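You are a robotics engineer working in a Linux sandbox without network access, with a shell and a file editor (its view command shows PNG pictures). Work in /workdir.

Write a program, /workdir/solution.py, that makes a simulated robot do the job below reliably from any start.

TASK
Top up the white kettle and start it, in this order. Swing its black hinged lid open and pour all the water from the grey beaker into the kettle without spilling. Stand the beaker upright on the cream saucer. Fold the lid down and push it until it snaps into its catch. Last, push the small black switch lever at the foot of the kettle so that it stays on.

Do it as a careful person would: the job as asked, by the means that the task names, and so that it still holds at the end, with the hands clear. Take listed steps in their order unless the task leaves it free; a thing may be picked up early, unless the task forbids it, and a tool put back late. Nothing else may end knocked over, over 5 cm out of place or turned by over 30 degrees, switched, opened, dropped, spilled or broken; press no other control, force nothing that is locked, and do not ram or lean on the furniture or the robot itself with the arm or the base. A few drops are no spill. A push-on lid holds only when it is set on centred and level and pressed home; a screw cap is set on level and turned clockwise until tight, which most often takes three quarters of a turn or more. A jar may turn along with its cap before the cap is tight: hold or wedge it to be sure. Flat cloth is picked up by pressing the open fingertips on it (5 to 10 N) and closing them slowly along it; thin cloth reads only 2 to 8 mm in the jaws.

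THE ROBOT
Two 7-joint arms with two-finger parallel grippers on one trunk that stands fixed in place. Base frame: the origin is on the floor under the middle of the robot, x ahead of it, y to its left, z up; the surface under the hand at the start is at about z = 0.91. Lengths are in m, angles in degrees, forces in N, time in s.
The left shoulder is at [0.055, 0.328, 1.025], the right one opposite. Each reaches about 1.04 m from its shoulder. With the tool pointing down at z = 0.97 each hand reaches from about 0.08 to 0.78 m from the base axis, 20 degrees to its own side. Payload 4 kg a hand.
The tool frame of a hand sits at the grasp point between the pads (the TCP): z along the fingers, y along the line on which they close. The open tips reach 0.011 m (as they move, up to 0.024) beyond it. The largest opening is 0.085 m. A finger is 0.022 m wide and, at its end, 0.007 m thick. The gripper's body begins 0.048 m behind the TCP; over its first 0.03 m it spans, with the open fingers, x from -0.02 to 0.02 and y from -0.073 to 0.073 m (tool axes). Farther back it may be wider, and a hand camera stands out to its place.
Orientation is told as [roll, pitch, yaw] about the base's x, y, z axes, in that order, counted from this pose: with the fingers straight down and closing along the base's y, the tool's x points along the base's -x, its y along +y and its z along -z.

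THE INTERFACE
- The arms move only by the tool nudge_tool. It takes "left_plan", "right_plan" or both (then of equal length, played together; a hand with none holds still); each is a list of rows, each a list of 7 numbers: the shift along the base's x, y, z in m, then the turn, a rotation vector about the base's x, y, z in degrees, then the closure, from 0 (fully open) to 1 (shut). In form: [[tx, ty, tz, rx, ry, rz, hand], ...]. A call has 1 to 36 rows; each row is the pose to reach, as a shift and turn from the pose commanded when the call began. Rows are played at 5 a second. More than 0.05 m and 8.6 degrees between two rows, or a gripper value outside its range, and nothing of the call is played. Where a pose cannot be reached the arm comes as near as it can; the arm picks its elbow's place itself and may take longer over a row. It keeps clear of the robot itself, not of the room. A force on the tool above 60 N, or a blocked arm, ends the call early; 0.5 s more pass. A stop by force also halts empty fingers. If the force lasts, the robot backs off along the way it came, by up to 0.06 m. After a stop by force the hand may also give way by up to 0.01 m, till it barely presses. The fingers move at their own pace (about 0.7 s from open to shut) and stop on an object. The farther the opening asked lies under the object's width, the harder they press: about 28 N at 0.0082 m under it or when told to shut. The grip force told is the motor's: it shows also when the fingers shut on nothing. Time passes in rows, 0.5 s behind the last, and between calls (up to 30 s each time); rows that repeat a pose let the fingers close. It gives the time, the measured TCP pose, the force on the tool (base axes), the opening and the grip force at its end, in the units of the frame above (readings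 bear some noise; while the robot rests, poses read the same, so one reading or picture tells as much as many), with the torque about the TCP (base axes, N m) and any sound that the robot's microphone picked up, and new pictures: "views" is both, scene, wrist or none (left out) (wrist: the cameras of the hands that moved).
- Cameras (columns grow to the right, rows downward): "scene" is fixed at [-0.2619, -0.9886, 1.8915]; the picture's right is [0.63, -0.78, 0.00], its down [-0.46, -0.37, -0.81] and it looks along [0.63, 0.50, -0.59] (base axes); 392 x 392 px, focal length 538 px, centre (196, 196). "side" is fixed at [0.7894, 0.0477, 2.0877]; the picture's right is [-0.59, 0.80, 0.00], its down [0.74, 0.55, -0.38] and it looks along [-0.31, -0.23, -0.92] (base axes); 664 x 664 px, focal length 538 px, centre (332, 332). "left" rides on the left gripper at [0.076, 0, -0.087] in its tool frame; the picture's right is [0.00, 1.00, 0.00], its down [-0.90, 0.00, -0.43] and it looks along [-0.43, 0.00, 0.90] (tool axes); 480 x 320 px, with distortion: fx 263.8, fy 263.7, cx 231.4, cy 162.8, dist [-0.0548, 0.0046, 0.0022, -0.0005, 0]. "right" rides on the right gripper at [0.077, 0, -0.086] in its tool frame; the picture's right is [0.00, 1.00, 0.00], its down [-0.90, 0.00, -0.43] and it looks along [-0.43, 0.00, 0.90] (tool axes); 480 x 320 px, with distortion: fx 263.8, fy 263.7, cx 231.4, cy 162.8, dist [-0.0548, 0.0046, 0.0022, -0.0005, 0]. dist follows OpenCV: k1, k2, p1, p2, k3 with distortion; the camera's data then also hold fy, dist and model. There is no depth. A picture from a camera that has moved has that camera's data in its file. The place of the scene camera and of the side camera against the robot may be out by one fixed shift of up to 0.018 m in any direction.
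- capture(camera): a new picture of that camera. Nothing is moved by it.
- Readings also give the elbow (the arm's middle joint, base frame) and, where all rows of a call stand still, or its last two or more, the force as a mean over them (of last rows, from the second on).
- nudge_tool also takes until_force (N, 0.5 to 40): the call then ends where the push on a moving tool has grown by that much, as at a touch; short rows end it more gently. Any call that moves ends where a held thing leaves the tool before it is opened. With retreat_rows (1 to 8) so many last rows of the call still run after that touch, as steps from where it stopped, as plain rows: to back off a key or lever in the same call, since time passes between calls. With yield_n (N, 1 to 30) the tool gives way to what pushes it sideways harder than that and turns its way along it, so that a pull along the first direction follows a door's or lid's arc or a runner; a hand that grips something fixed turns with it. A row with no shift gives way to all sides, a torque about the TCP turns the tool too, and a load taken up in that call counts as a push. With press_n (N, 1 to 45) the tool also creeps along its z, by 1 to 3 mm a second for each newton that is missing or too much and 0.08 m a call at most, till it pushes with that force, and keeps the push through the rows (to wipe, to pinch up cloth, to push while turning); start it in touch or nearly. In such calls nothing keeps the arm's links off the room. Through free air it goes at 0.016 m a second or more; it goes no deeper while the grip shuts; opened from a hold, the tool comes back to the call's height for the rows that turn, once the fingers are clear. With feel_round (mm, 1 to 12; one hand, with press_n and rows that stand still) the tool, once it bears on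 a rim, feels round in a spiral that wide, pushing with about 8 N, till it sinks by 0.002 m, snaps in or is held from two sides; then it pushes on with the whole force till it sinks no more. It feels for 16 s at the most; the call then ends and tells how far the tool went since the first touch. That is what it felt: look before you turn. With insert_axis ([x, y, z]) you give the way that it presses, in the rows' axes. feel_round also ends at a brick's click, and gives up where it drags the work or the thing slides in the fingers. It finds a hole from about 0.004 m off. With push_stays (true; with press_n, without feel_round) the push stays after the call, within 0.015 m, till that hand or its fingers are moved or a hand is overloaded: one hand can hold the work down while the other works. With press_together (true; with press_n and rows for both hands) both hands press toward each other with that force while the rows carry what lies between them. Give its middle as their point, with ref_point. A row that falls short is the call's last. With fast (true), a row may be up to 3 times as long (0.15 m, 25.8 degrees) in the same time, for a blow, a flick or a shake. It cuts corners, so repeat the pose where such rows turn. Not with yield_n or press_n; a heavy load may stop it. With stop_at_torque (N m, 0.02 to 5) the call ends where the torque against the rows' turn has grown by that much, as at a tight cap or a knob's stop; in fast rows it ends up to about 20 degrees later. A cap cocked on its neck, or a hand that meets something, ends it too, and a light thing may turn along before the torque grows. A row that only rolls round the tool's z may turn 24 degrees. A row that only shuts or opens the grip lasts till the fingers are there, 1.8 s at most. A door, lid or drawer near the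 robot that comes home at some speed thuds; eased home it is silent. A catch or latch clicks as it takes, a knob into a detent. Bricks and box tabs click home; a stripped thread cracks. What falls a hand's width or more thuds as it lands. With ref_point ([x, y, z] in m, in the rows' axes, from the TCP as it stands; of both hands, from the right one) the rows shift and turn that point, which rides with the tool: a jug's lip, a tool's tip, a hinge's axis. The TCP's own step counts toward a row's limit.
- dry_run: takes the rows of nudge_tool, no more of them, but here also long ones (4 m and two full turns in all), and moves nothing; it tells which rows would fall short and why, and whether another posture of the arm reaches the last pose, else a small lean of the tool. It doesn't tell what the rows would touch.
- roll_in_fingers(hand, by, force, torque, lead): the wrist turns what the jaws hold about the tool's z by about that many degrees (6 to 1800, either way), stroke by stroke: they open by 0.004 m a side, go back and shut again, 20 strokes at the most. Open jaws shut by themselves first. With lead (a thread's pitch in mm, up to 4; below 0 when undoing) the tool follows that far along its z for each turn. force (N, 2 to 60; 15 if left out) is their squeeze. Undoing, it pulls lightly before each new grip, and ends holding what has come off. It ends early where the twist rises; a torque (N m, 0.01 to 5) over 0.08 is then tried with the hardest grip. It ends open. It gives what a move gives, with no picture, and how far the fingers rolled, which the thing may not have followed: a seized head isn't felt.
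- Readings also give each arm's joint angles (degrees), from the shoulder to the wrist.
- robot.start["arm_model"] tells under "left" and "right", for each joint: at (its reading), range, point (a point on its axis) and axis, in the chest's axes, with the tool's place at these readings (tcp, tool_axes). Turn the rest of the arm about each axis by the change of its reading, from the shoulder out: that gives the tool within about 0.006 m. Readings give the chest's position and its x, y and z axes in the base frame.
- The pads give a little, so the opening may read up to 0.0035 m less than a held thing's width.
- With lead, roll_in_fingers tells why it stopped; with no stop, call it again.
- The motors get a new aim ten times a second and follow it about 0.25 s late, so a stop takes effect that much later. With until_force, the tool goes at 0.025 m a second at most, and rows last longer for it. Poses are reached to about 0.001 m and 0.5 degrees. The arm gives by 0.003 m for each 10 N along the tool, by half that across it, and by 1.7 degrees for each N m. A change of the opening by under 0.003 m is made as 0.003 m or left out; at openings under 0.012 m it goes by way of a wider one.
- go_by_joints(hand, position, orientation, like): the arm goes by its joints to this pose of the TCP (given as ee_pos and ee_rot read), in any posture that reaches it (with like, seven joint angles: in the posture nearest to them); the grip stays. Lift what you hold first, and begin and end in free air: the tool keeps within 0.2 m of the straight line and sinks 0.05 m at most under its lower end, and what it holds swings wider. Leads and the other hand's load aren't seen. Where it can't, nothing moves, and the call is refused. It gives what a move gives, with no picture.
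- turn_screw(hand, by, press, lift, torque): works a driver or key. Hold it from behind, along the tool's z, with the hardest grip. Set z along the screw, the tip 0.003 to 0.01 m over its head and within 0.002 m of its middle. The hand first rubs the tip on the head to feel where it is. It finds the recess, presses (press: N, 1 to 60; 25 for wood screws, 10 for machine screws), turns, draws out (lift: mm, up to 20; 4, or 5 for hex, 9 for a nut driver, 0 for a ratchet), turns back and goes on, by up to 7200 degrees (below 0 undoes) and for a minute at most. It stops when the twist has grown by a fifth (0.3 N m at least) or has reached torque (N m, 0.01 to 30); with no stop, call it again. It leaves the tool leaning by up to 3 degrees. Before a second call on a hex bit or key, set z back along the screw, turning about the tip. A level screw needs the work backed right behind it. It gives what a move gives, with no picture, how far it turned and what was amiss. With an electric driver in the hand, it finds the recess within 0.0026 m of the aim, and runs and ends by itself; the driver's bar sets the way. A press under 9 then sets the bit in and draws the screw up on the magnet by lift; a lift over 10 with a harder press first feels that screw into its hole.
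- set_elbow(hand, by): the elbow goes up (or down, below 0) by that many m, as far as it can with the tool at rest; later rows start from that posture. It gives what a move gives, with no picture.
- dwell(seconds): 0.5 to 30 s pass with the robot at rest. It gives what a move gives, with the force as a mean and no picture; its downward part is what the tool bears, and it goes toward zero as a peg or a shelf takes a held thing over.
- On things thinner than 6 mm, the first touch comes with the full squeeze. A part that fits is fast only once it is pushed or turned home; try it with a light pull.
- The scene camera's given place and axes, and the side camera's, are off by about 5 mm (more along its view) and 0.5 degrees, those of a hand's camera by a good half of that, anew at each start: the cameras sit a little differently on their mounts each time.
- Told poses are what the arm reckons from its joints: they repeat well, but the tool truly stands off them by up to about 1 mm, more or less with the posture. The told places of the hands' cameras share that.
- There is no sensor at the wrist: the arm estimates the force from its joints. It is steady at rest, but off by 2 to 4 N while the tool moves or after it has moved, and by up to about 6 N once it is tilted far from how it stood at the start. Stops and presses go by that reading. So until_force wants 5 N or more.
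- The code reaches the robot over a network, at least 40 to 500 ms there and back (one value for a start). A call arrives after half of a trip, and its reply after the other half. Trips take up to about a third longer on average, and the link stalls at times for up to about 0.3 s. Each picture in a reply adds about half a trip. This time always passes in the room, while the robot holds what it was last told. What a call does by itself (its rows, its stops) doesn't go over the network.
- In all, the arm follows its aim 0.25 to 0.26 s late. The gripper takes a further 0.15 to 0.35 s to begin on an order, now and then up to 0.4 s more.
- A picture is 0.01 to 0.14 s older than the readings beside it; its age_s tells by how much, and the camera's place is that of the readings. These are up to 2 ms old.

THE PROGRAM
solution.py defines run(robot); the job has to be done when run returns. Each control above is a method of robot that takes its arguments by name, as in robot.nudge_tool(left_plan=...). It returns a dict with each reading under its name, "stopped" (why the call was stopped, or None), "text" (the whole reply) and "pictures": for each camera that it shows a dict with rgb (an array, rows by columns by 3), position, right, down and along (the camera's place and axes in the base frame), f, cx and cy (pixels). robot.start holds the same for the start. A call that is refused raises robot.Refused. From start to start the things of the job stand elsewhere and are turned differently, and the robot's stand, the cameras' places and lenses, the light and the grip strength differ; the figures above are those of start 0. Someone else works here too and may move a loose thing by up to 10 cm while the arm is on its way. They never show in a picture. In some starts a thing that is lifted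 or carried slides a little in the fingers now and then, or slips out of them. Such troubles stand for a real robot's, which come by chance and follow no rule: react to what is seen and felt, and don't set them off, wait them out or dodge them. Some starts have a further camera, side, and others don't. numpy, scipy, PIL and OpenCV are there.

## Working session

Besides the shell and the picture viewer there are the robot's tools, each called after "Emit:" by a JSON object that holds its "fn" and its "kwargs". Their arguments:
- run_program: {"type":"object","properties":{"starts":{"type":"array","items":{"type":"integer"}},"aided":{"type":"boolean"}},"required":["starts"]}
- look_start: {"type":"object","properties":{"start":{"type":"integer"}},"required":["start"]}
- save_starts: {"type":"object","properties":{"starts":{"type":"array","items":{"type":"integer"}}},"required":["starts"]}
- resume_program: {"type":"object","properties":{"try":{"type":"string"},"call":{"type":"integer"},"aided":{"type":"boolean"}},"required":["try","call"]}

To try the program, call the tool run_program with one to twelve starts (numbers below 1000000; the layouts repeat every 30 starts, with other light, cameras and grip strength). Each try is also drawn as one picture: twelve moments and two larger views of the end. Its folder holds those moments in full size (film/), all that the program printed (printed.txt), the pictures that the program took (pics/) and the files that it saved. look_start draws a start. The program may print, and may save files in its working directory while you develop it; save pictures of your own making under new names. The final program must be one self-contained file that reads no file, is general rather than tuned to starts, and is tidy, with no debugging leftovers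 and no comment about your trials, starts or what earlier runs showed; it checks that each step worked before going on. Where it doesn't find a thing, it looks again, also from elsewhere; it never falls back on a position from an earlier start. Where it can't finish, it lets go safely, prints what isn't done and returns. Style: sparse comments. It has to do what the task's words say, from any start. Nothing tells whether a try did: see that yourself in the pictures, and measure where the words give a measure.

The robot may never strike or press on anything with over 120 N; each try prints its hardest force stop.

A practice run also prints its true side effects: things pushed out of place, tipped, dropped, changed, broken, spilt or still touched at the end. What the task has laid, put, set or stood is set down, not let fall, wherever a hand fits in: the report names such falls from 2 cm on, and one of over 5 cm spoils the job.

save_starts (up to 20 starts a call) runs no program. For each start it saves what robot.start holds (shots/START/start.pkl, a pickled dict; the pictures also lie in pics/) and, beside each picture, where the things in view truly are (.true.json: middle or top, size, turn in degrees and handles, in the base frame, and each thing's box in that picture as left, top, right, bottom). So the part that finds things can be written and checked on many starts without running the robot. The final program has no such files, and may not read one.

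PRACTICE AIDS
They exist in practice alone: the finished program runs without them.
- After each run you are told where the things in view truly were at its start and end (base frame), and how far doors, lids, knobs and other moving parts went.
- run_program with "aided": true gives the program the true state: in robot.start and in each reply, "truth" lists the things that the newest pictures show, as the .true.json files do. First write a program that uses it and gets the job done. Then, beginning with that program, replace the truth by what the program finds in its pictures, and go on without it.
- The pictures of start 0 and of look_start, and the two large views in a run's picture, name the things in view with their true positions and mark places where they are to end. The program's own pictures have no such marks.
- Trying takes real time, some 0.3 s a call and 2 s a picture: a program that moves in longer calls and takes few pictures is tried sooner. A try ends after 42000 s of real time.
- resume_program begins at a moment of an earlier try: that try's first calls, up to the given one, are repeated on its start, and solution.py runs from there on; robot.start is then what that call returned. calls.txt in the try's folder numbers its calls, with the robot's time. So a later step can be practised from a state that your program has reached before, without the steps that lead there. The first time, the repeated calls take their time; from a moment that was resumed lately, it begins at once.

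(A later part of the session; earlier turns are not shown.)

```bash
cd /workdir && ls && wc -l p_*.py && cat p_core.py
```

```text
an2.py
cal.py
cal2.py
cal3.py
dbg.py
dev.py
e1.py
e2.py
e3.py
e4.py
e5.py
e6.py
e7.py
e8.py
e9.py
fing0.pkl
fing1.pkl
kin0.py
lib0.py
mont.py
mont2.py
o1.txt
o2.txt
p_arm.py
p_core.py
p_find.py
p_fit.py
p_paths.py
p_view.py
pics
pr.sh
pv.py
room.py
runs
sheet.py
shots
solution.py
start0
summ.py
t_col.py
t_find.py
t_plan.py
t_shape.py
t_v.py
v
vdev.py
zoom.py
   65 p_arm.py
  313 p_core.py
  107 p_find.py
   89 p_fit.py
  114 p_paths.py
  148 p_view.py
  836 total
"""Top up the kettle and start it: lid open, pour, beaker on the saucer, lid shut, switch on."""
import copy
from collections import namedtuple

import cv2
import numpy as np
from scipy.ndimage import gaussian_filter1d
from scipy.spatial import ConvexHull
from scipy.spatial.transform import Rotation

X, Y, UP = np.eye(3)
FINGERS_DOWN = np.diag([-1.0, 1.0, -1.0])
COUNTER = 0.91
OPEN = 0.0853

BEAKER_RADIUS, BEAKER_HEIGHT = 0.0365, 0.095
SAUCER_RADIUS, SAUCER_RIM, SAUCER_WELL = 0.0745, 0.930, 0.918
BOTTLE_RADIUS, BOTTLE_TOP = 0.034, 1.13

# Kettle frame: origin on the floor under its axis, y towards the spout, x towards its back.
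BODY_FOOT, MOUTH = 0.938, 1.122
HINGE = np.array([0.0, -0.059, 1.125])
KNOB = np.array([0.0, 0.016, 1.148])
LID_OPEN = 82.0
LEVER_OUT = np.array([-0.866, -0.5, 0.0])
LEVER_PIVOT = 0.071 * LEVER_OUT + 0.948 * UP
LEVER_PAD = 0.116 * LEVER_OUT + 0.952 * UP
LEVER_ON = 14.0
HANDLE = np.array([[0, -0.060, 1.106], [0, -0.100, 1.106], [0, -0.120, 1.086],
                   [0, -0.126, 0.995], [0, -0.108, 0.973], [0, -0.073, 0.973]])


class Trouble(Exception):
    pass


# ---------------------------------------------------------------- geometry

def length(v):
    return np.sqrt(np.einsum("...i,...i", v, v))


def unit(v):
    v = np.asarray(v, float)
    return v / length(v)[..., None]


def turn(axis, degrees):
    return Rotation.from_rotvec(np.asarray(axis) * np.radians(degrees)[..., None]).as_matrix()


def apply(R, v):
    return np.einsum("...ij,...j->...i", R, v)


def inverse(R):
    return np.swapaxes(R, -1, -2)


def turn_between(R0, R1):
    return Rotation.from_matrix(R1 @ inverse(R0)).as_rotvec()


def heading(degrees):
    return apply(turn(UP, degrees), X)


def bearing(v):
    return np.degrees(np.arctan2(v[..., 1], v[..., 0]))


def aim(yaw, pitch, roll=0.0):
    """Fingers along this heading, this far below level, the camera on top at roll 0."""
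    return turn(UP, yaw) @ turn(Y, pitch - 90.0) @ FINGERS_DOWN @ turn(UP, roll + 180.0)


def blend(a, b, share):
    spin = Rotation.from_rotvec(turn_between(a[1], b[1]) * share).as_matrix()
    return a[0] + (b[0] - a[0]) * share, spin @ a[1]


def level(xy, z):
    return np.asarray(xy, float)[..., :2] @ np.eye(3)[:2] + z * UP


def tip_reach(width):
    return float(np.interp(width, [0.0, 0.025, 0.05, 0.072, OPEN], [0.024, 0.0235, 0.021, 0.016, 0.011]))


class Kettle:
    def __init__(self, x, y, yaw, z=0.0):
        self.origin, self.yaw, self.axes = np.array([x, y, z]), yaw, turn(UP, yaw)

    def at(self, point):
        return self.origin + np.asarray(point) @ self.axes.T

    def on_lid(self, point, angle):
        return self.at(HINGE + (np.asarray(point) - HINGE) @ turn(X, angle).T)

    def on_lever(self, point, angle):
        swing = turn(unit(np.cross(UP, LEVER_OUT)), angle)
        return self.at(LEVER_PIVOT + (np.asarray(point) - LEVER_PIVOT) @ swing.T)


# ---------------------------------------------------------------- clearance

def cylinder(middle, axis, radius, half, taper=0.0):
    def distance(p):
        d = p - middle
        h = d @ axis
        out = np.sqrt(np.maximum(np.einsum("...i,...i", d, d) - h * h, 0)) - radius + taper * np.clip(h, -half, half)
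        end = np.abs(h) - half
        return np.minimum(np.maximum(out, end), 0) + np.hypot(np.maximum(out, 0), np.maximum(end, 0))
    return distance


def post(xy, radius, top, taper=0.0):
    return cylinder(level(xy, (top + COUNTER) / 2), UP, radius, (top - COUNTER) / 2, taper)


def rod(a, b, radius):
    def distance(p):
        share = np.clip((p - a) @ (b - a) / ((b - a) @ (b - a)), 0, 1)
        return length(p - a - share[..., None] * (b - a)) - radius
    return distance


def block(kettle, low, high):
    def distance(p):
        local = (p - kettle.origin) @ kettle.axes
        out = np.maximum(np.array(low) - local, local - np.array(high))
        return np.minimum(out.max(-1), 0) + length(np.maximum(out, 0))
    return distance


def kettle_obstacles(kettle, lid):
    """(name, distance function, clearance wanted) for the kettle and the corner that it stands in."""
    k = kettle
    found = [("counter", lambda p: p[..., 2] - COUNTER, 0.02),
             ("wall", block(k, [0.15, -2, 0], [1, 2, 3]), 0.03),
             ("shelf", block(k, [-0.035, -2, 1.41], [1, 2, 3]), 0.04),
             ("tap", block(k, [-0.11, -0.61, 0], [1, -0.5, 1.3]), 0.04),
             ("iron", block(k, [-0.4, 0.27, 0], [1, 0.6, 1.04]), 0.04),
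             ("body", post(k.origin, 0.0705, MOUTH, 0.1), 0.018),
             ("body", rod(k.at([0, 0.05, 1.105]), k.at([0, 0.07, 1.112]), 0.012), 0.018),
             ("lever", post(k.origin, 0.091, 0.934), 0.015),
             ("lever", rod(k.at(LEVER_PIVOT), k.at(LEVER_PAD), 0.013), 0.02),
             ("handle", rod(k.at([0, -0.06, 1.103]), k.at([0, -0.115, 1.1]), 0.015), 0.015),
             ("handle", rod(k.at([0, -0.117, 1.1]), k.at([0, -0.12, 0.98]), 0.018), 0.015)]
    if lid is not None:
        normal = k.axes @ turn(X, lid) @ UP
        found += [("lid", cylinder(k.on_lid([0, 0, 1.126], lid), normal, 0.058, 0.008), 0.02),
                  ("lid", cylinder(k.on_lid(KNOB, lid), normal, 0.011, 0.005), 0.02)]
    return found


def hand_balls(width):
    """Balls (x, y, z, radius) that cover the hand; the first four are the fingers."""
    shut, side, tip = 1 - width / OPEN, width / 2 + 0.005, tip_reach(width)
    pairs = [(0, side, tip - 0.008, 0.012), (0, side, tip - 0.026, 0.013),
             (0, side + 0.011, tip - 0.047, 0.017), (0, 0.056 - 0.02 * shut, -0.06 + 0.014 * shut, 0.018),
             (0, 0.054 - 0.003 * shut, -0.085 + 0.021 * shut, 0.018), (0, 0.018, -0.076, 0.027),
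             (0.06, 0.027, -0.151, 0.024)]
    balls = [(x, s * y, z, r) for x, y, z, r in pairs for s in (1, -1)]
    balls += [(0, 0, z, 0.041) for z in (-0.12, -0.155, -0.19, -0.23)]
    balls += [(0, 0, -0.27, 0.05), (0, 0, -0.31, 0.058), (-0.04, 0, -0.101, 0.025),
              (0.081, 0, -0.1, 0.02), (0.055, 0, -0.113, 0.012)]
    return np.array(balls)


# ---------------------------------------------------------------- arm model and path search

class Chain:
    """Batched kinematics of one arm."""

    def __init__(self, start, side):
        model, chest = start["arm_model"][side], np.array(start["chest position"])
        axes = np.array(start["chest axes"]).T
        self.rest, self.limits = np.radians(model["at"]), np.radians(model["range"]).T
        self.points, self.axes = chest + np.array(model["point"]) @ axes.T, unit(model["axis"]) @ axes.T
        self.tcp = chest + axes @ model["tcp"]
        self.tool = Rotation.from_matrix(axes @ np.array(model["tool_axes"]).T).as_matrix()
        self.skew = [np.cross(np.eye(3), a) for a in self.axes]
        self.shoulder = self.points[1]

    def forward(self, q):
        R, t = np.tile(np.eye(3), (len(q), 1, 1)), 0.0
        points, axes = np.empty((2, len(q), 7, 3))
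        for i, K in enumerate(self.skew):
            points[:, i], axes[:, i] = R @ self.points[i] + t, R @ self.axes[i]
            a = (q[:, i] - self.rest[i])[:, None, None]
            R = R @ (np.eye(3) + np.sin(a) * K + (1 - np.cos(a)) * (K @ K))
            t = points[:, i] - R @ self.points[i]
        return R @ self.tcp + t, R @ self.tool, points, axes

    def follow(self, q, pose, rounds=2):
        """The least change of the joints towards a pose, as the arm makes it, and the miss before the last round."""
        for _ in range(rounds):
            p, R, points, axes = self.forward(q)
            miss = np.concatenate([pose[0] - p, 0.3 * turn_between(R, pose[1])], 1)
            Jt = np.concatenate([np.cross(axes, p[:, None] - points), 0.3 * axes], 2)
            step = (Jt @ np.linalg.solve(inverse(Jt) @ Jt + 2e-5 * np.eye(6), miss[..., None]))[..., 0]
            step /= np.maximum(1, np.abs(step).max(1, keepdims=True) / 0.5)
            q = np.clip(q + step, *self.limits)
        return q, length(miss)

    def balls(self, q, hand):
        p, R, points, _ = self.forward(q)
        shoulder, elbow, wrist = points[:, 1], points[:, 3], points[:, 5]
        links = [elbow + (wrist - elbow) * s for s in (0.8, 0.6, 0.4, 0.2, 0)] + [0.7 * elbow + 0.3 * shoulder]
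        middles = np.concatenate([p[:, None] + hand[..., :3] @ inverse(R), np.stack(links, 1)], 1)
        radii = np.r_[hand.reshape(-1, *hand.shape[-2:])[0, :, 3], 0.047, 0.047, 0.05, 0.055, 0.07, 0.055]
        return middles, radii


# A straight piece of path: its end pose, the jaws' opening, what the fingers (or the whole hand) may come
# close to, and points of a held thing in the tool frame.
Leg = namedtuple("Leg", "pose width touch skip load", defaults=(OPEN, (), (), None))
Plan = namedtuple("Plan", "values joints cost worst why")


class Search:
    """Finds the free values of a path, and a posture to begin it in, by playing many on the arm model."""

    def __init__(self, chain, obstacles):
        self.chain, self.obstacles = chain, obstacles
        self.rng = np.random.default_rng(0)

    def note(self, name, margin):
        self.margins[name] = np.minimum(self.margins.get(name, 1.0), margin)

    def check_room(self, q, leg, wider=1.0):
        hand = hand_balls(leg.width)
        own = len(hand)
        if leg.load is not None:
            load = np.broadcast_to(leg.load, (len(q), *leg.load.shape[-2:]))
            hand = np.concatenate([np.tile(hand, (len(q), 1, 1)), np.pad(load, ((0, 0), (0, 0), (0, 1)))], 1)
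        middles, radii = self.chain.balls(q, hand)
        for name, distance, wanted in self.obstacles:
            if name in leg.skip:
                continue
            gaps = distance(middles) - radii
            if name in leg.touch:
                gaps[:, :4] = gaps[:, own:hand.shape[-2]] = 1.0
            if name == "own base":
                gaps = gaps[:, :-6]
            self.note(name, gaps.min(1) / (wanted * wider))

    def check_joints(self, q):
        low, high = self.chain.limits
        self.note("joint range", np.degrees(np.minimum(q - low, high - q)).min(1) / 20)
        self.note("straight wrist", 0.3 + np.degrees(np.abs(q[:, 5])) / 30)

    def check_swing(self, q0, q1, leg):
        ends = self.chain.forward(q0)[0], self.chain.forward(q1)[0]
        for share in np.linspace(0.15, 0.85, 6):
            q = q0 + (q1 - q0) * share
            p = self.chain.forward(q)[0]
            self.check_room(q, Leg(None, leg.width), 1.5)
            self.note("swing", (0.19 - length(p - ends[0] - (ends[1] - ends[0]) * share)) / 0.05)
            self.note("swing", (p[:, 2] - np.minimum(ends[0][:, 2], ends[1][:, 2]) + 0.045) / 0.02)

    def play(self, q, legs):
        pose = self.chain.forward(q)[:2]
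        for leg in legs:
            end = np.broadcast_to(leg.pose[0], pose[0].shape), np.broadcast_to(leg.pose[1], pose[1].shape)
            size = np.maximum(length(end[0] - pose[0]) / 0.04, np.degrees(length(turn_between(pose[1], end[1]))) / 10)
            steps = int(np.percentile(size, 80)) + 1
            for i in range(1, steps + 1):
                before = q
                q, miss = self.chain.follow(q, blend(pose, end, i / steps), 3)
                self.note("reach", 1.1 - miss / 0.002)
                self.note("whip", (45 - np.degrees(np.abs(q - before)).max(1) / np.maximum(size / steps, 0.5)) / 25)
                self.check_joints(q)
                self.check_room(q, leg)
            pose = end

    def best(self, build, ranges, now, repost=False, guess=None, rounds=7, size=160):
        """build(values) gives the legs and a cost; with repost, the first leg is a move by joints."""
        names, rng = list(ranges), self.rng
        low, high = np.array([ranges[n] for n in names], float).reshape(-1, 2).T
        size = size if names or repost else 1
        now = np.tile(now, (size, 1))
        values, q = rng.uniform(low, high, (size, len(names))), now.copy()
        if guess:
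            values[0] = np.clip([guess.get(n, v) for n, v in zip(names, values[0])], low, high)
        if repost:
            q[size // 4:] = rng.uniform(*(0.7 * self.chain.limits), (size - size // 4, 7))
            q[size // 4:, 3] = 1.2
        for step in range(rounds):
            self.margins = {}
            legs, cost = build(dict(zip(names, values.T)))
            if repost:
                first = legs[0].pose
                q, _ = self.chain.follow(q, (first[0], np.broadcast_to(first[1], (size, 3, 3))), 25 if step == 0 else 10)
                self.check_swing(now, q, legs[0])
                cost = cost + 0.004 * length(q - now)
            self.play(q, legs)
            margins = np.array([np.broadcast_to(m, size) for m in self.margins.values()])
            lack = np.minimum(1 - margins, 4 + np.log1p(np.abs(margins)))
            cost = cost + (lack ** 2).sum(0)
            order = np.argsort(cost)
            top = order[0]
            plan = Plan(dict(zip(names, values[top])), q[top], cost[top], margins[:, top].min(),
                        list(self.margins)[margins[:, top].argmin()])
            if size == 1:
                break
            keep = size // 10
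            parents = order[np.r_[np.arange(keep), rng.integers(0, keep, size - keep)]]
            spread = 0.3 * 0.75 ** step * rng.uniform(0.2, 1, (size, 1)) * (np.arange(size) >= keep)[:, None]
            values = np.clip(values[parents] + spread * (high - low) * rng.normal(size=values.shape), low, high)
            q = q[parents] + (3 * spread * rng.normal(size=q.shape) if repost else 0)
        return plan
```

```bash
cd /workdir && cat p_paths.py p_arm.py
```

```text
# ---------------------------------------------------------------- the paths of the job

GRIP_DEPTH, GRIP_SHORT = 0.031, 0.003
KNOB_WIDTH, KNOB_GAP = 0.022, 0.05
FULL_TILT = 112.0


def drawn_back(pose, back, up=0.0):
    return pose[0] - back * pose[1][..., :, 2] + up * UP, pose[1]


def knob_pose(kettle, v, angle):
    """The pads' lower front corners on the knob, clear of the lid's dome."""
    R = turn(kettle.axes[:, 0], angle) @ aim(kettle.yaw + v["yaw"], v["pitch"])
    return kettle.on_lid(KNOB, angle) - apply(R, [-0.004, 0, tip_reach(KNOB_WIDTH) - 0.009]), R


def lid_legs(kettle, v, begin, end):
    first, last = knob_pose(kettle, v, begin), knob_pose(kettle, v, end)
    near = dict(touch=("body",), skip=("lid",))
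    legs = [Leg(drawn_back(first, 0.16, 0.02)), Leg(drawn_back(first, 0.06), KNOB_GAP), Leg(first, KNOB_GAP, **near)]
    legs += [Leg(knob_pose(kettle, v, a), KNOB_WIDTH, **near) for a in np.linspace(begin, end, 7)[1:]]
    return legs + [Leg(drawn_back(last, 0.13), KNOB_GAP, **near)]


def grip_pose(rim, yaw, pitch):
    return rim - GRIP_DEPTH * UP - GRIP_SHORT * heading(yaw), aim(yaw, pitch)


# A held beaker: the middle of its rim in the tool frame, and its turn against the tool.
Hold = namedtuple("Hold", "rim axes")


def hold_of(pose, rim, upright=UP):
    axis = apply(inverse(pose[1]), upright)
    ahead = unit(np.cross(Y, axis))
    ahead = ahead * np.sign(ahead[..., 2:])
    return Hold(apply(inverse(pose[1]), rim - pose[0]), np.stack([ahead, np.cross(axis, ahead), axis], -1))


def carrying(hold, rim, axes):
    R = axes @ inverse(hold.axes)
    return rim - apply(R, hold.rim), R


def load_points(hold):
    ring = BEAKER_RADIUS * heading(np.arange(0, 360, 36.0))
    points = np.concatenate([ring - depth * UP for depth in np.linspace(0, BEAKER_HEIGHT, 4)])
    return hold.rim[..., None, :] + points @ inverse(hold.axes)


def pour_pose(kettle, v, hold, tilt):
    """The beaker tipped to the hand's right, its lip just short of the middle of the kettle's mouth."""
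    way = kettle.yaw - 90 + v["way"] + (v["way_end"] - v["way"]) * tilt / FULL_TILT
    ahead = heading(way)
    swing = turn(heading(way + 90), np.broadcast_to(tilt, np.shape(way)))
    height = MOUTH + v["height"] + np.interp(tilt, [0, 30, 50, 70, 90], [0.085, 0.075, 0.048, 0.018, 0])
    lip = kettle.at([0, 0.004, 0]) + height[..., None] * UP - 0.014 * ahead
    return carrying(hold, lip - BEAKER_RADIUS * apply(swing, ahead), swing @ turn(UP, way + 90 - v["lean"]))


def fetch_legs(beaker, v):
    grip = grip_pose(beaker, v["yaw"], v["pitch"])
    before = grip[0] - 0.075 * heading(v["yaw"]) + 0.035 * UP, grip[1]
    above = before[0] - 0.015 * heading(v["yaw"]) + 0.13 * UP, grip[1]
    return [Leg(above), Leg(before, touch=("beaker",)), Leg(grip, skip=("beaker",))], hold_of(grip, beaker)


def pour_legs(kettle, v, hold, pose):
    """From where the beaker is lifted to the full tilt and back to the front of the kettle."""
    held = dict(width=2 * BEAKER_RADIUS, skip=("beaker",), load=load_points(hold))
    ready = pour_pose(kettle, v, hold, 0.0)
    front = ready[0] - 0.14 * kettle.axes[:, 0], ready[1]
    lifted = pose[0] * [1, 1, 0] + 1.08 * UP, pose[1]
    legs = [Leg(lifted, touch=("counter", "saucer", "lever", "bottle", "handle"), **held), Leg(front, **held), Leg(ready, **held)]
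    tilts = np.linspace(0, FULL_TILT, 9)
    return legs + [Leg(pour_pose(kettle, v, hold, t), **held) for t in np.r_[tilts[1:], tilts[-3::-2]]] + [Leg(front, **held)]


def place_legs(saucer, v, hold):
    held = dict(width=2 * BEAKER_RADIUS, skip=("beaker",), load=load_points(hold))
    down = carrying(hold, level(saucer, SAUCER_WELL + BEAKER_HEIGHT), turn(UP, v["set_yaw"]))
    away = down[0] - 0.07 * heading(v["set_yaw"]) + 0.04 * UP, down[1]
    return [Leg(drawn_back(down, 0, 0.08), **held), Leg(down, touch=("counter", "saucer"), **held),
            Leg(away, skip=("beaker",)), Leg(drawn_back(away, 0, 0.14), skip=("beaker",))]


def poke_pose(point, R):
    """The shut fingers' lowest end edge on a point."""
    edge = -0.009 * np.clip(3 * R[..., 2, :1], -1, 1) * X + tip_reach(0.0) * UP
    return point - apply(R, edge), R


def lever_legs(kettle, v):
    R = aim(kettle.yaw + v["yaw"], v["pitch"], v["roll"])
    touch = poke_pose(kettle.at(LEVER_PAD), R)
    over = touch[0] + 0.025 * UP, R
    return [Leg(drawn_back(over, 0.16, 0.08), 0.0), Leg(drawn_back(over, 0.05), 0.0), Leg(over, 0.0, ("lever",)),
            Leg((touch[0] - 0.012 * UP, R), 0.0, ("lever", "counter"))]


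POUR_RANGES = dict(way=(-50, 50), way_end=(-60, 30), lean=(5, 45), height=(0.025, 0.06))
KNOB_RANGES = dict(yaw=(-25, 35), pitch=(15, 45))
LEVER_RANGES = dict(yaw=(-20, 80), pitch=(35, 70), roll=(-25, 25))


def robot_obstacles(chain, other, joints):
    points = other.forward(joints[None])
    line = [*points[2][0, [1, 3, 5]], points[0][0]]
    return [("other arm", rod(a, b, 0.09), 0.05) for a, b in zip(line, line[1:])] + [
        ("mast", rod(np.array([-0.02, 0, 0.7]), np.array([-0.02, 0, 1.9]), 0.06), 0.05),
        ("own base", rod(chain.shoulder - 0.3 * UP, chain.shoulder, 0.07), 0.04)]


# ---------------------------------------------------------------- moving the arm

class Arm:
    def __init__(self, robot, side):
        self.robot, self.side, self.reply = robot, side, robot.start
        self.chain = Chain(robot.start, side)
        self.opening = OPEN

    def read(self, name):
        return np.array(self.reply[f"{self.side}_{name}"], float)

    @property
    def pose(self):
        return self.read("ee_pos"), Rotation.from_euler("xyz", self.read("ee_rot"), degrees=True).as_matrix() @ FINGERS_DOWN

    @property
    def joints(self):
        return np.radians(self.read("joint angles"))

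    @property
    def width(self):
        return float(self.read("grip_width"))

    def send(self, rows, **options):
        rows = [[*map(float, row), float(np.clip(1 - self.opening / OPEN, 0, 1))] for row in rows]
        self.reply = self.robot.nudge_tool(**{f"{self.side}_plan": rows}, **options)

    def grip(self, opening, rows=4):
        self.opening = opening
        self.send([np.zeros(6)] * rows)

    def move(self, *poses, speed=0.16, spin=32.0, opening=None, **options):
        """Through these poses, easing in and out (m/s, degrees/s). False where it was stopped or fell short."""
        if opening is not None:
            self.opening = opening
        keys = [self.pose, *poses]
        spans = [max(length(b[0] - a[0]) / speed, np.degrees(length(turn_between(a[1], b[1]))) / spin, 1e-6)
                 for a, b in zip(keys, keys[1:])]
        times = np.r_[0, np.cumsum(spans)]
        calls = int(times[-1] / 6.3) + 1
        for call in range(calls):
            pace = np.ones(int(np.ceil(times[-1] / calls * 5)) + 3)
            ramp = np.minimum(np.arange(1, len(pace) + 1) / 4, 1)
            pace = np.minimum(ramp, ramp[::-1])
            here, rows = self.pose, []
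            for t in (call + np.cumsum(pace) / pace.sum()) * times[-1] / calls:
                i = min(np.searchsorted(times, t, "right") - 1, len(spans) - 1)
                p, R = blend(keys[i], keys[i + 1], min((t - times[i]) / spans[i], 1.0))
                rows.append(np.r_[p - here[0], np.degrees(turn_between(here[1], R))])
            self.send(rows, **options)
            if self.reply["stopped"] or length(self.pose[0] - p) > 0.012:
                return False
        return True

    def repost(self, pose, joints):
        angles = Rotation.from_matrix(pose[1] @ FINGERS_DOWN).as_euler("xyz", degrees=True)
        try:
            self.reply = self.robot.go_by_joints(hand=self.side, position=pose[0].tolist(), orientation=angles.tolist(),
                                                 like=np.degrees(joints).tolist())
        except self.robot.Refused as why:
            print("refused", why)
            return False
        return not self.reply["stopped"]
```

```bash
cd /workdir && cat p_view.py p_find.py p_fit.py
```

```text
# ---------------------------------------------------------------- pictures

def ramp(value, zero, one):
    return np.clip((value - zero) / (one - zero), 0, 1)


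def arc(radius, z, begin, end, count):
    return radius * heading(np.linspace(begin, end, count)) + z * UP


def ring(radius, z, count=48):
    return arc(radius, z, 0, 360, count + 1)[:-1]


class View:
    """One picture with its camera's place, and a mask of what is hidden in it."""

    def __init__(self, picture):
        self.picture = picture
        self.position = np.array(picture["position"], float)
        self.axes = Rotation.from_matrix(np.array([picture[k] for k in ("right", "down", "along")], float).T).as_matrix()
        self.rgb = cv2.GaussianBlur(np.asarray(picture["rgb"], np.float32), (0, 0), 0.6)
        grey = self.rgb.mean(2)
        self.light = grey / max(np.percentile(grey, 85), 1.0)
        red, green, blue = np.moveaxis(np.log(cv2.GaussianBlur(self.rgb, (0, 0), 0.7) + 4), 2, 0)
        self.redness, self.yellowness = red - green, green - blue
        self.free = np.ones(grey.shape, np.float32)

    def corrected(self, change):
        """The camera's place after a shift (m) and a turn (degrees) in its own axes."""
        return self.position + self.axes @ change[:3], self.axes @ turn(change[3:], 1.0)

    def project(self, points, place=None):
        position, axes = place or (self.position, self.axes)
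        c, d = self.picture, (points - position) @ axes
        depth = np.maximum(d[..., 2], 1e-4)
        x, y = np.clip(d[..., 0] / depth, -2, 2), np.clip(d[..., 1] / depth, -2, 2)
        k1, k2, p1, p2, k3 = c.get("dist", np.zeros(5))
        r = x * x + y * y
        gain = 1 + r * (k1 + r * (k2 + r * k3))
        u = x * gain + 2 * p1 * x * y + p2 * (r + 2 * x * x)
        v = y * gain + 2 * p2 * x * y + p1 * (r + 2 * y * y)
        return np.stack([c["cx"] - 0.5 + c["f"] * u, c["cy"] - 0.5 + c.get("fy", c["f"]) * v], -1)

    def scale(self, points):
        """Pixels a metre at these points."""
        return self.picture["f"] / np.maximum((points - self.position) @ self.axes[:, 2], 0.02)

    @staticmethod
    def sample(image, pixels):
        flat = pixels.reshape(len(pixels), -1, 2).astype(np.float32)
        values = cv2.remap(image.astype(np.float32), flat, None, cv2.INTER_LINEAR, borderMode=cv2.BORDER_CONSTANT)
        return values.reshape(*pixels.shape[:-1], *image.shape[2:])

    def mean(self, image, points, weights=1.0):
        """The picture's mean over each row of points, and the share of them that is in sight."""
        pixels = self.project(points)
        free = self.sample(self.free, pixels) * weights
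        return (self.sample(image, pixels) * free).sum(-1) / (free.sum(-1) + 1e-6), free.mean(-1)

    def facing(self, spots, points):
        """The points set about each spot, with their x towards the camera."""
        toward = unit((self.position - spots) * [1, 1, 0] + 1e-9 * X)
        return spots[:, None] + points @ np.stack([toward, np.cross(UP, toward), 0 * toward + UP], 1)

    def contrast(self, image, inside, outside):
        (a, seen_a), (b, seen_b) = self.mean(image, inside), self.mean(image, outside)
        return (a - b) * np.minimum(seen_a, seen_b)

    def hide(self, points):
        if ((points - self.position) @ self.axes[:, 2]).min() > 0.005:
            hull = cv2.convexHull(np.round(self.project(points) * 16).astype(np.int32))
            cv2.fillConvexPoly(self.free, hull, 0, shift=4)

    def hide_balls(self, middles, radii):
        for middle, radius in zip(middles, radii):
            self.hide(middle + ring(radius, 0, 12) @ self.axes.T)

    def without(self, parts):
        view = copy.copy(self)
        view.free = self.free.copy()
        for points in parts:
            view.hide(points)
        return view

    def outline(self, points, step=2.5):
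        """Evenly spaced points on the silhouette of a convex part, as mixes of its corners, with outward normals."""
        pixels = self.project(points)
        first = cv2.convexHull(pixels.astype(np.float32), returnPoints=False)[:, 0]
        second = np.roll(first, -1)
        sides = pixels[second] - pixels[first] + 1e-9
        ends = np.cumsum(length(sides))
        along = np.arange(step / 2, ends[-1], max(step, ends[-1] / 160))
        i = np.searchsorted(ends, along)
        share = (1 - (ends[i] - along) / length(sides[i]))[:, None]
        return (first[i], second[i], share), unit(sides[i][:, ::-1] * [1, -1])

    def edges(self, image, pixels, normals, reach):
        """Where the strongest edge lies along each normal (pixels), and its strength; a grey picture has to rise there."""
        steps = np.arange(-reach - 1, reach + 1.01, 0.5)
        line = pixels[:, None] + steps[:, None] * normals[:, None]
        side = (normals[:, ::-1] * [1, -1])[:, None]
        profile = sum(self.sample(image, line + s * side) for s in (-1, 0, 1)) / 3
        slope = profile[:, 2:] - profile[:, :-2]
        strength = np.maximum(slope, 0) if image.ndim == 2 else length(slope)
        peak = (strength[:, 1:-1] >= strength[:, :-2]) & (strength[:, 1:-1] > strength[:, 2:])
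        i = np.argmax(strength[:, 1:-1] * peak * np.exp(-0.5 * (steps[2:-2] / reach) ** 2), 1) + 1
        a, b, c = (strength[np.arange(len(i)), i + k] for k in (-1, 0, 1))
        offset = steps[i + 1] + 0.25 * (a - c) / np.minimum(a - 2 * b + c, -1e-9)
        found = peak.any(1)
        return np.where(found, offset, 0), b * found

    def in_sight(self, pixels, normals):
        return np.minimum(self.sample(self.free, pixels + 2 * normals), self.sample(self.free, pixels - 2 * normals)) > 0.99


def mix(points, corners):
    first, second, share = corners
    return points[first] + (points[second] - points[first]) * share


Fit = namedtuple("Fit", "values share count")


def fit_edges(trace, guess, spread, reaches):
    """Moves a model's outline onto the edges of a picture.

    trace(values, reach) gives a function from values to pixels, their normals, and the offsets and weights of the
    edges found. The fit tells the share of the outline that lies on an edge, and the number of its points.
    """
    guess, spread = np.array(guess, float), np.array(spread, float)
    values, share, count = guess.copy(), 0.0, 0
    for reach in reaches:
        pixels, normals, offsets, weights = trace(values, reach)
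        count = len(offsets)
        if np.count_nonzero(weights) < 12:
            return Fit(values, 0.0, count)
        here = pixels(values)
        J = np.stack([((pixels(values + 0.01 * s) - here) * normals).sum(1) / 0.01 for s in np.diag(spread)], 1)
        step = np.zeros(len(values))
        for width in (reach, reach / 2, reach / 3, reach / 3):
            w = weights / (1 + ((offsets - J @ step) / max(width, 0.8)) ** 2) ** 2
            step = np.linalg.solve((J.T * w) @ J + np.eye(len(step)), (J.T * w) @ offsets - (values - guess) / spread)
        values = values + step * spread
        share = float(np.mean((np.abs(offsets - J @ step) < 1.2) & (weights > 0.25)))
    return Fit(values, share, count)


# ---------------------------------------------------------------- finding things roughly

def grid(middle, reach, step):
    steps = np.arange(-round(reach / step), round(reach / step) + 1) * step
    spots = np.stack(np.meshgrid(steps, steps, 0.0), -1).reshape(-1, 3)
    return level(middle, 0.0) + spots[length(spots) <= reach]


def best_spot(score, spots):
    spots = grid(spots[np.argmax(score(spots))], 0.016, 0.002)
    scores = score(spots)
    return spots[np.argmax(scores)], float(scores.max())


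def body_radius(z):
    return np.interp(z, [BODY_FOOT, MOUTH], [0.078, 0.060])


def kettle_score(views, spots):
    """A black top and a black foot, each against something lighter, with white between them."""
    top = np.r_[ring(0.04, 1.125, 10), ring(0.018, 1.125, 4)], arc(0.076, 1.125, 80, 280, 12)
    foot = arc(0.084, 0.926, -70, 70, 12), arc(0.112, COUNTER, -70, 70, 12)
    body = np.concatenate([arc(body_radius(z), z, -55, 55, 6) for z in (0.96, 1.0, 1.04, 1.08)])
    total = 0.0
    for view in views:
        black, pale = ramp(view.light, 0.36, 0.2), ramp(view.light, 0.35, 0.6) * ramp(view.redness, 0.16, 0.1)
        white, seen = view.mean(pale, view.facing(spots, body))
        total = total + (white - 0.7) * seen
        for inside, outside in (top, foot):
            total = total + view.contrast(black, view.facing(spots, inside), view.facing(spots, outside))
    return total


def kettle_yaw(views, spot):
    """The turn that puts handle and lever on something darker than what lies beside them."""
    yaws = np.arange(-180, 180, 3.0)
    line = np.linspace(0, 1, 4, endpoint=False)[:, None, None] * np.diff(HANDLE, axis=0) + HANDLE[:-1]
    black = np.r_[line.reshape(-1, 3), [LEVER_PAD - back * LEVER_OUT for back in (-0.004, 0, 0.004, 0.008, 0.012)]]
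    points, total = spot + black @ inverse(turn(UP, yaws)), 0.0
    for view in views:
        rays = points[:, :, None] + unit(view.position - points)[:, :, None] * np.linspace(0.015, 0.3, 20)[:, None]
        clear = post(spot, 0.074, MOUTH + 0.012, 0.1)(rays).min(2) > 0
        shade, pixels = np.log(view.light + 0.05), view.project(points)
        across = 0.02 * view.scale(spot + UP) * ring(1, 0, 8)[:, :2]
        around = view.sample(shade, pixels[:, :, None] + across)
        sides = np.minimum(around[..., :4], around[..., 4:]).max(-1)
        ridge = ramp(sides - view.sample(shade, pixels), 0.2, 0.7) * ramp(view.sample(view.light, pixels), 0.6, 0.4)
        total = total + ((ridge - 0.3) * clear * view.sample(view.free, pixels)).mean(1)
    total = gaussian_filter1d(total, 1.0, mode="wrap")
    return float(yaws[np.argmax(total)]), float(total.max())


def against_wood(view, kettle):
    """Lightness, redness and yellowness of a picture against those of the worktop in front of the kettle."""
    pixels = view.project(level(grid(kettle.at([-0.2, -0.12, 0]), 0.2, 0.01), COUNTER))
    pixels = pixels[view.sample(view.free, pixels) > 0.99]
    wood = 0.8, 0.18, 0.25
    if len(pixels) > 40:
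        colours = np.array([view.sample(image, pixels) for image in (view.light, view.redness, view.yellowness)])
        wood = np.median(colours[:, colours[1] >= np.percentile(colours[1], 20)], 1)
    return view.light / wood[0], view.redness - wood[1], view.yellowness - wood[2]


def patch_score(view, match, wood, inside, outside):
    (filled, seen), (spread, seen_round) = view.mean(match, inside), view.mean(match, outside)
    backed = 0.6 + 0.4 * view.mean(wood, outside)[0]
    return ((filled - spread) * backed - 0.15) * np.sqrt(seen * seen_round)


def upright(view, spots, radius, low, high):
    """Points within and round the silhouette of a standing cylinder."""
    wide = radius + 0.012
    inside = np.r_[arc(0.8 * radius, low, -90, 90, 7), arc(0.8 * radius, high, 90, 270, 7),
                   ring(0.75 * radius, (low + high) / 2, 8), ring(0.3 * radius, high, 3)]
    sides = [[0, s * wide, z] for s in (1, -1) for z in np.linspace(low, high, 5)[1:-1]]
    outside = np.r_[arc(wide, low, -90, 90, 8), arc(wide, high, 90, 270, 8), sides]
    return view.facing(spots, inside), view.facing(spots, outside)


def beaker_score(views, kettle, spots):
    total = 0.0
    for view in views:
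        light, red, yellow = against_wood(view, kettle)
        grey = ramp(red, -0.05, -0.1) * ramp(yellow, -0.1, -0.2) * ramp(light, 1.35, 1.1)
        shape = upright(view, spots, BEAKER_RADIUS, COUNTER + 0.004, COUNTER + BEAKER_HEIGHT)
        total = total + patch_score(view, grey, ramp(red, -0.1, -0.05), *shape)
    return total


def saucer_score(views, kettle, spots):
    inside, total = np.r_[ring(0.064, SAUCER_RIM - 0.003, 20), ring(0.04, SAUCER_WELL, 8)], 0.0
    for view in views:
        light, red, yellow = against_wood(view, kettle)
        cream = ramp(red, -0.06, -0.11) * ramp(yellow, -0.36, -0.27) * ramp(light, 0.6, 0.9)
        shape = spots[:, None] + inside, spots[:, None] + ring(0.087, SAUCER_RIM, 24)
        total = total + patch_score(view, cream, ramp(red, -0.1, -0.05), *shape)
    return total


def bottle_score(views, kettle, spots):
    total = 0.0
    for view in views:
        yellow = ramp(view.yellowness, 0.6, 0.9) * ramp(view.redness, 0.36, 0.24)
        total = total + view.contrast(yellow, *upright(view, spots, 0.014, BOTTLE_TOP - 0.014, BOTTLE_TOP))
    return total


# ---------------------------------------------------------------- measuring things by their outlines

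# Straight pieces of an open finger's silhouette in the tool frame (mm), with the background to their left.
FINGER = np.array([[6.7, 42.3, 9.8, -4.6, 42.4, 10.0], [-9.3, 42.1, 3.0, -9.3, 42.1, -24.4],
                   [7.4, 55.7, -21.9, 7.3, 55.7, -10.8], [7.1, 56.0, -0.7, 7.2, 53.5, 4.7],
                   [13.2, 53.6, -31.2, 13.0, 51.2, -29.3], [13.0, 55.3, -35.1, 13.1, 54.3, -31.6],
                   [8.0, 65.7, -34.1, 8.2, 60.4, -32.3], [13.3, 68.0, -35.7, 13.5, 63.8, -36.1],
                   [-10.5, 43.5, -26.4, -10.6, 46.2, -26.4], [10.8, 48.7, 8.1, 10.6, 43.2, 7.8]]).reshape(-1, 2, 3) / 1000


def fit_mount(view, pose):
    """How the hand's camera really sits, from where the open fingers show in its picture."""
    pieces = np.concatenate([FINGER, FINGER[:, ::-1] * [1, -1, 1]]) @ pose[1].T + pose[0]
    counts = np.maximum(length(np.diff(view.project(pieces), axis=1))[:, 0] / 2.5, 3).astype(int)
    points = np.concatenate([a + (b - a) * ((np.arange(n) + 0.5) / n)[:, None] for (a, b), n in zip(pieces, counts)])
    onward = points + 0.01 * np.repeat(pieces[:, 1] - pieces[:, 0], counts, 0)
    image = np.sqrt(view.light)

    def pixels(change, which=points):
        return view.project(which, view.corrected(change))

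    def trace(change, reach):
        here = pixels(change)
        normals = unit(pixels(change, onward) - here)[:, ::-1] * [-1, 1]
        offsets, strength = view.edges(image, here, normals, reach)
        return pixels, normals, offsets, ramp(strength, 0.02, 0.08)

    spread = [0.0025, 0.0025, 0.004, 0.3, 0.3, 0.3]
    return max((fit_edges(trace, np.zeros(6), spread, (reach, 10, 5, 3, 2)) for reach in (30, 20, 12)), key=lambda f: f.share)


KD = dict(lr=0.058, lz0=1.122, lz1=1.127, cut=0.044, dr=0.035, dz=1.134, br=0.089, bz0=0.912, bz1=0.928, fr=0.081,
          r0=0.078, r1=0.060, z0=0.938, z1=1.120, hr=0.011, l0=0.095, l1=0.128, lw=0.0115, lz=0.952, lb=0.945,
          **{f'h{i}{j}': HANDLE[i, j] for i in range(6) for j in (1, 2)})


def kettle_shapes(d=KD):
    lid = np.r_[ring(d['lr'], d['lz0']), ring(d['lr'], d['lz1']), ring(d['dr'], d['dz'], 24)]
    lid[:, 1] = np.minimum(lid[:, 1], d['cut'])
    knob = KNOB + np.r_[ring(0.011, -0.003, 16), ring(0.011, 0.003, 16)]
    ball = d['hr'] * np.r_[ring(1, 0, 12), ring(0.87, 0.5, 10), ring(0.87, -0.5, 10), ring(0.5, 0.87, 6), ring(0.5, -0.87, 6), [UP, -UP]]
    H = np.array([[0, d[f'h{i}1'], d[f'h{i}2']] for i in range(6)])
    handle = [np.r_[a + ball, b + ball] for a, b in zip(H, H[1:])]
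    lever = np.array([out * LEVER_OUT + side * np.cross(UP, LEVER_OUT) + z * UP
                      for out in (d['l0'], d['l1']) for side in (-d['lw'], d['lw']) for z in (d['lb'], d['lz'])])
    base = np.r_[ring(d['br'], d['bz0']), ring(d['br'], d['bz1']), ring(d['fr'], d['z0'])]
    body = np.r_[ring(d['r0'], d['z0']), ring(d['r1'], d['z1'])]
    return [body, lid, knob, base, lever, *handle]


def kettle_parts(kettle, lid, shapes=kettle_shapes()):
    """Convex parts: the white body, then the black ones."""
    return [kettle.on_lid(s, lid) if i in (1, 2) else kettle.at(s) for i, s in enumerate(shapes)]


def first_hit(view, parts, points):
    """Which part the ray through each point meets first, or -1."""
    rays, depths = points - view.position, []
    for part in parts:
        planes = ConvexHull(part).equations
        speed = rays @ planes[:, :3].T + 1e-12
        depth = -(planes[:, :3] @ view.position + planes[:, 3]) / speed
        enter, leave = np.where(speed < 0, depth, 0).max(1), np.where(speed > 0, depth, 9).min(1)
        depths.append(np.where(enter < leave, enter, np.inf))
    return np.where(np.isfinite(depths).any(0), np.argmin(depths, 0), -1)


def trace_kettle(view, build, values, reach):
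    """The borders of the kettle's black parts against its body and the room."""
    parts = build(values)
    corners, normals = zip(*[view.outline(part) for part in parts])
    owner = np.concatenate([np.full(len(n), i) for i, n in enumerate(normals)])
    normals = np.concatenate(normals)

    def outline(values):
        return np.concatenate([mix(part, c) for part, c in zip(build(values), corners)])

    points = outline(values)
    aside = (normals @ view.axes[:, :2].T) / view.scale(points)[:, None]
    inner, outer = first_hit(view, parts, points - aside), first_hit(view, parts, points + 2 * aside)
    here = view.project(points)
    keep = (inner == owner) & ((inner > 0) != (outer > 0)) & view.in_sight(here, normals)
    normals = (normals * np.where(inner > 0, 1, -1)[:, None])[keep]
    if not keep.any():
        return None, normals, np.zeros(0), np.zeros(0)
    offsets, strength = view.edges(np.sqrt(view.light), here[keep], normals, reach)
    return lambda values: view.project(outline(values)[keep]), normals, offsets, ramp(strength, 0.02, 0.08)
```

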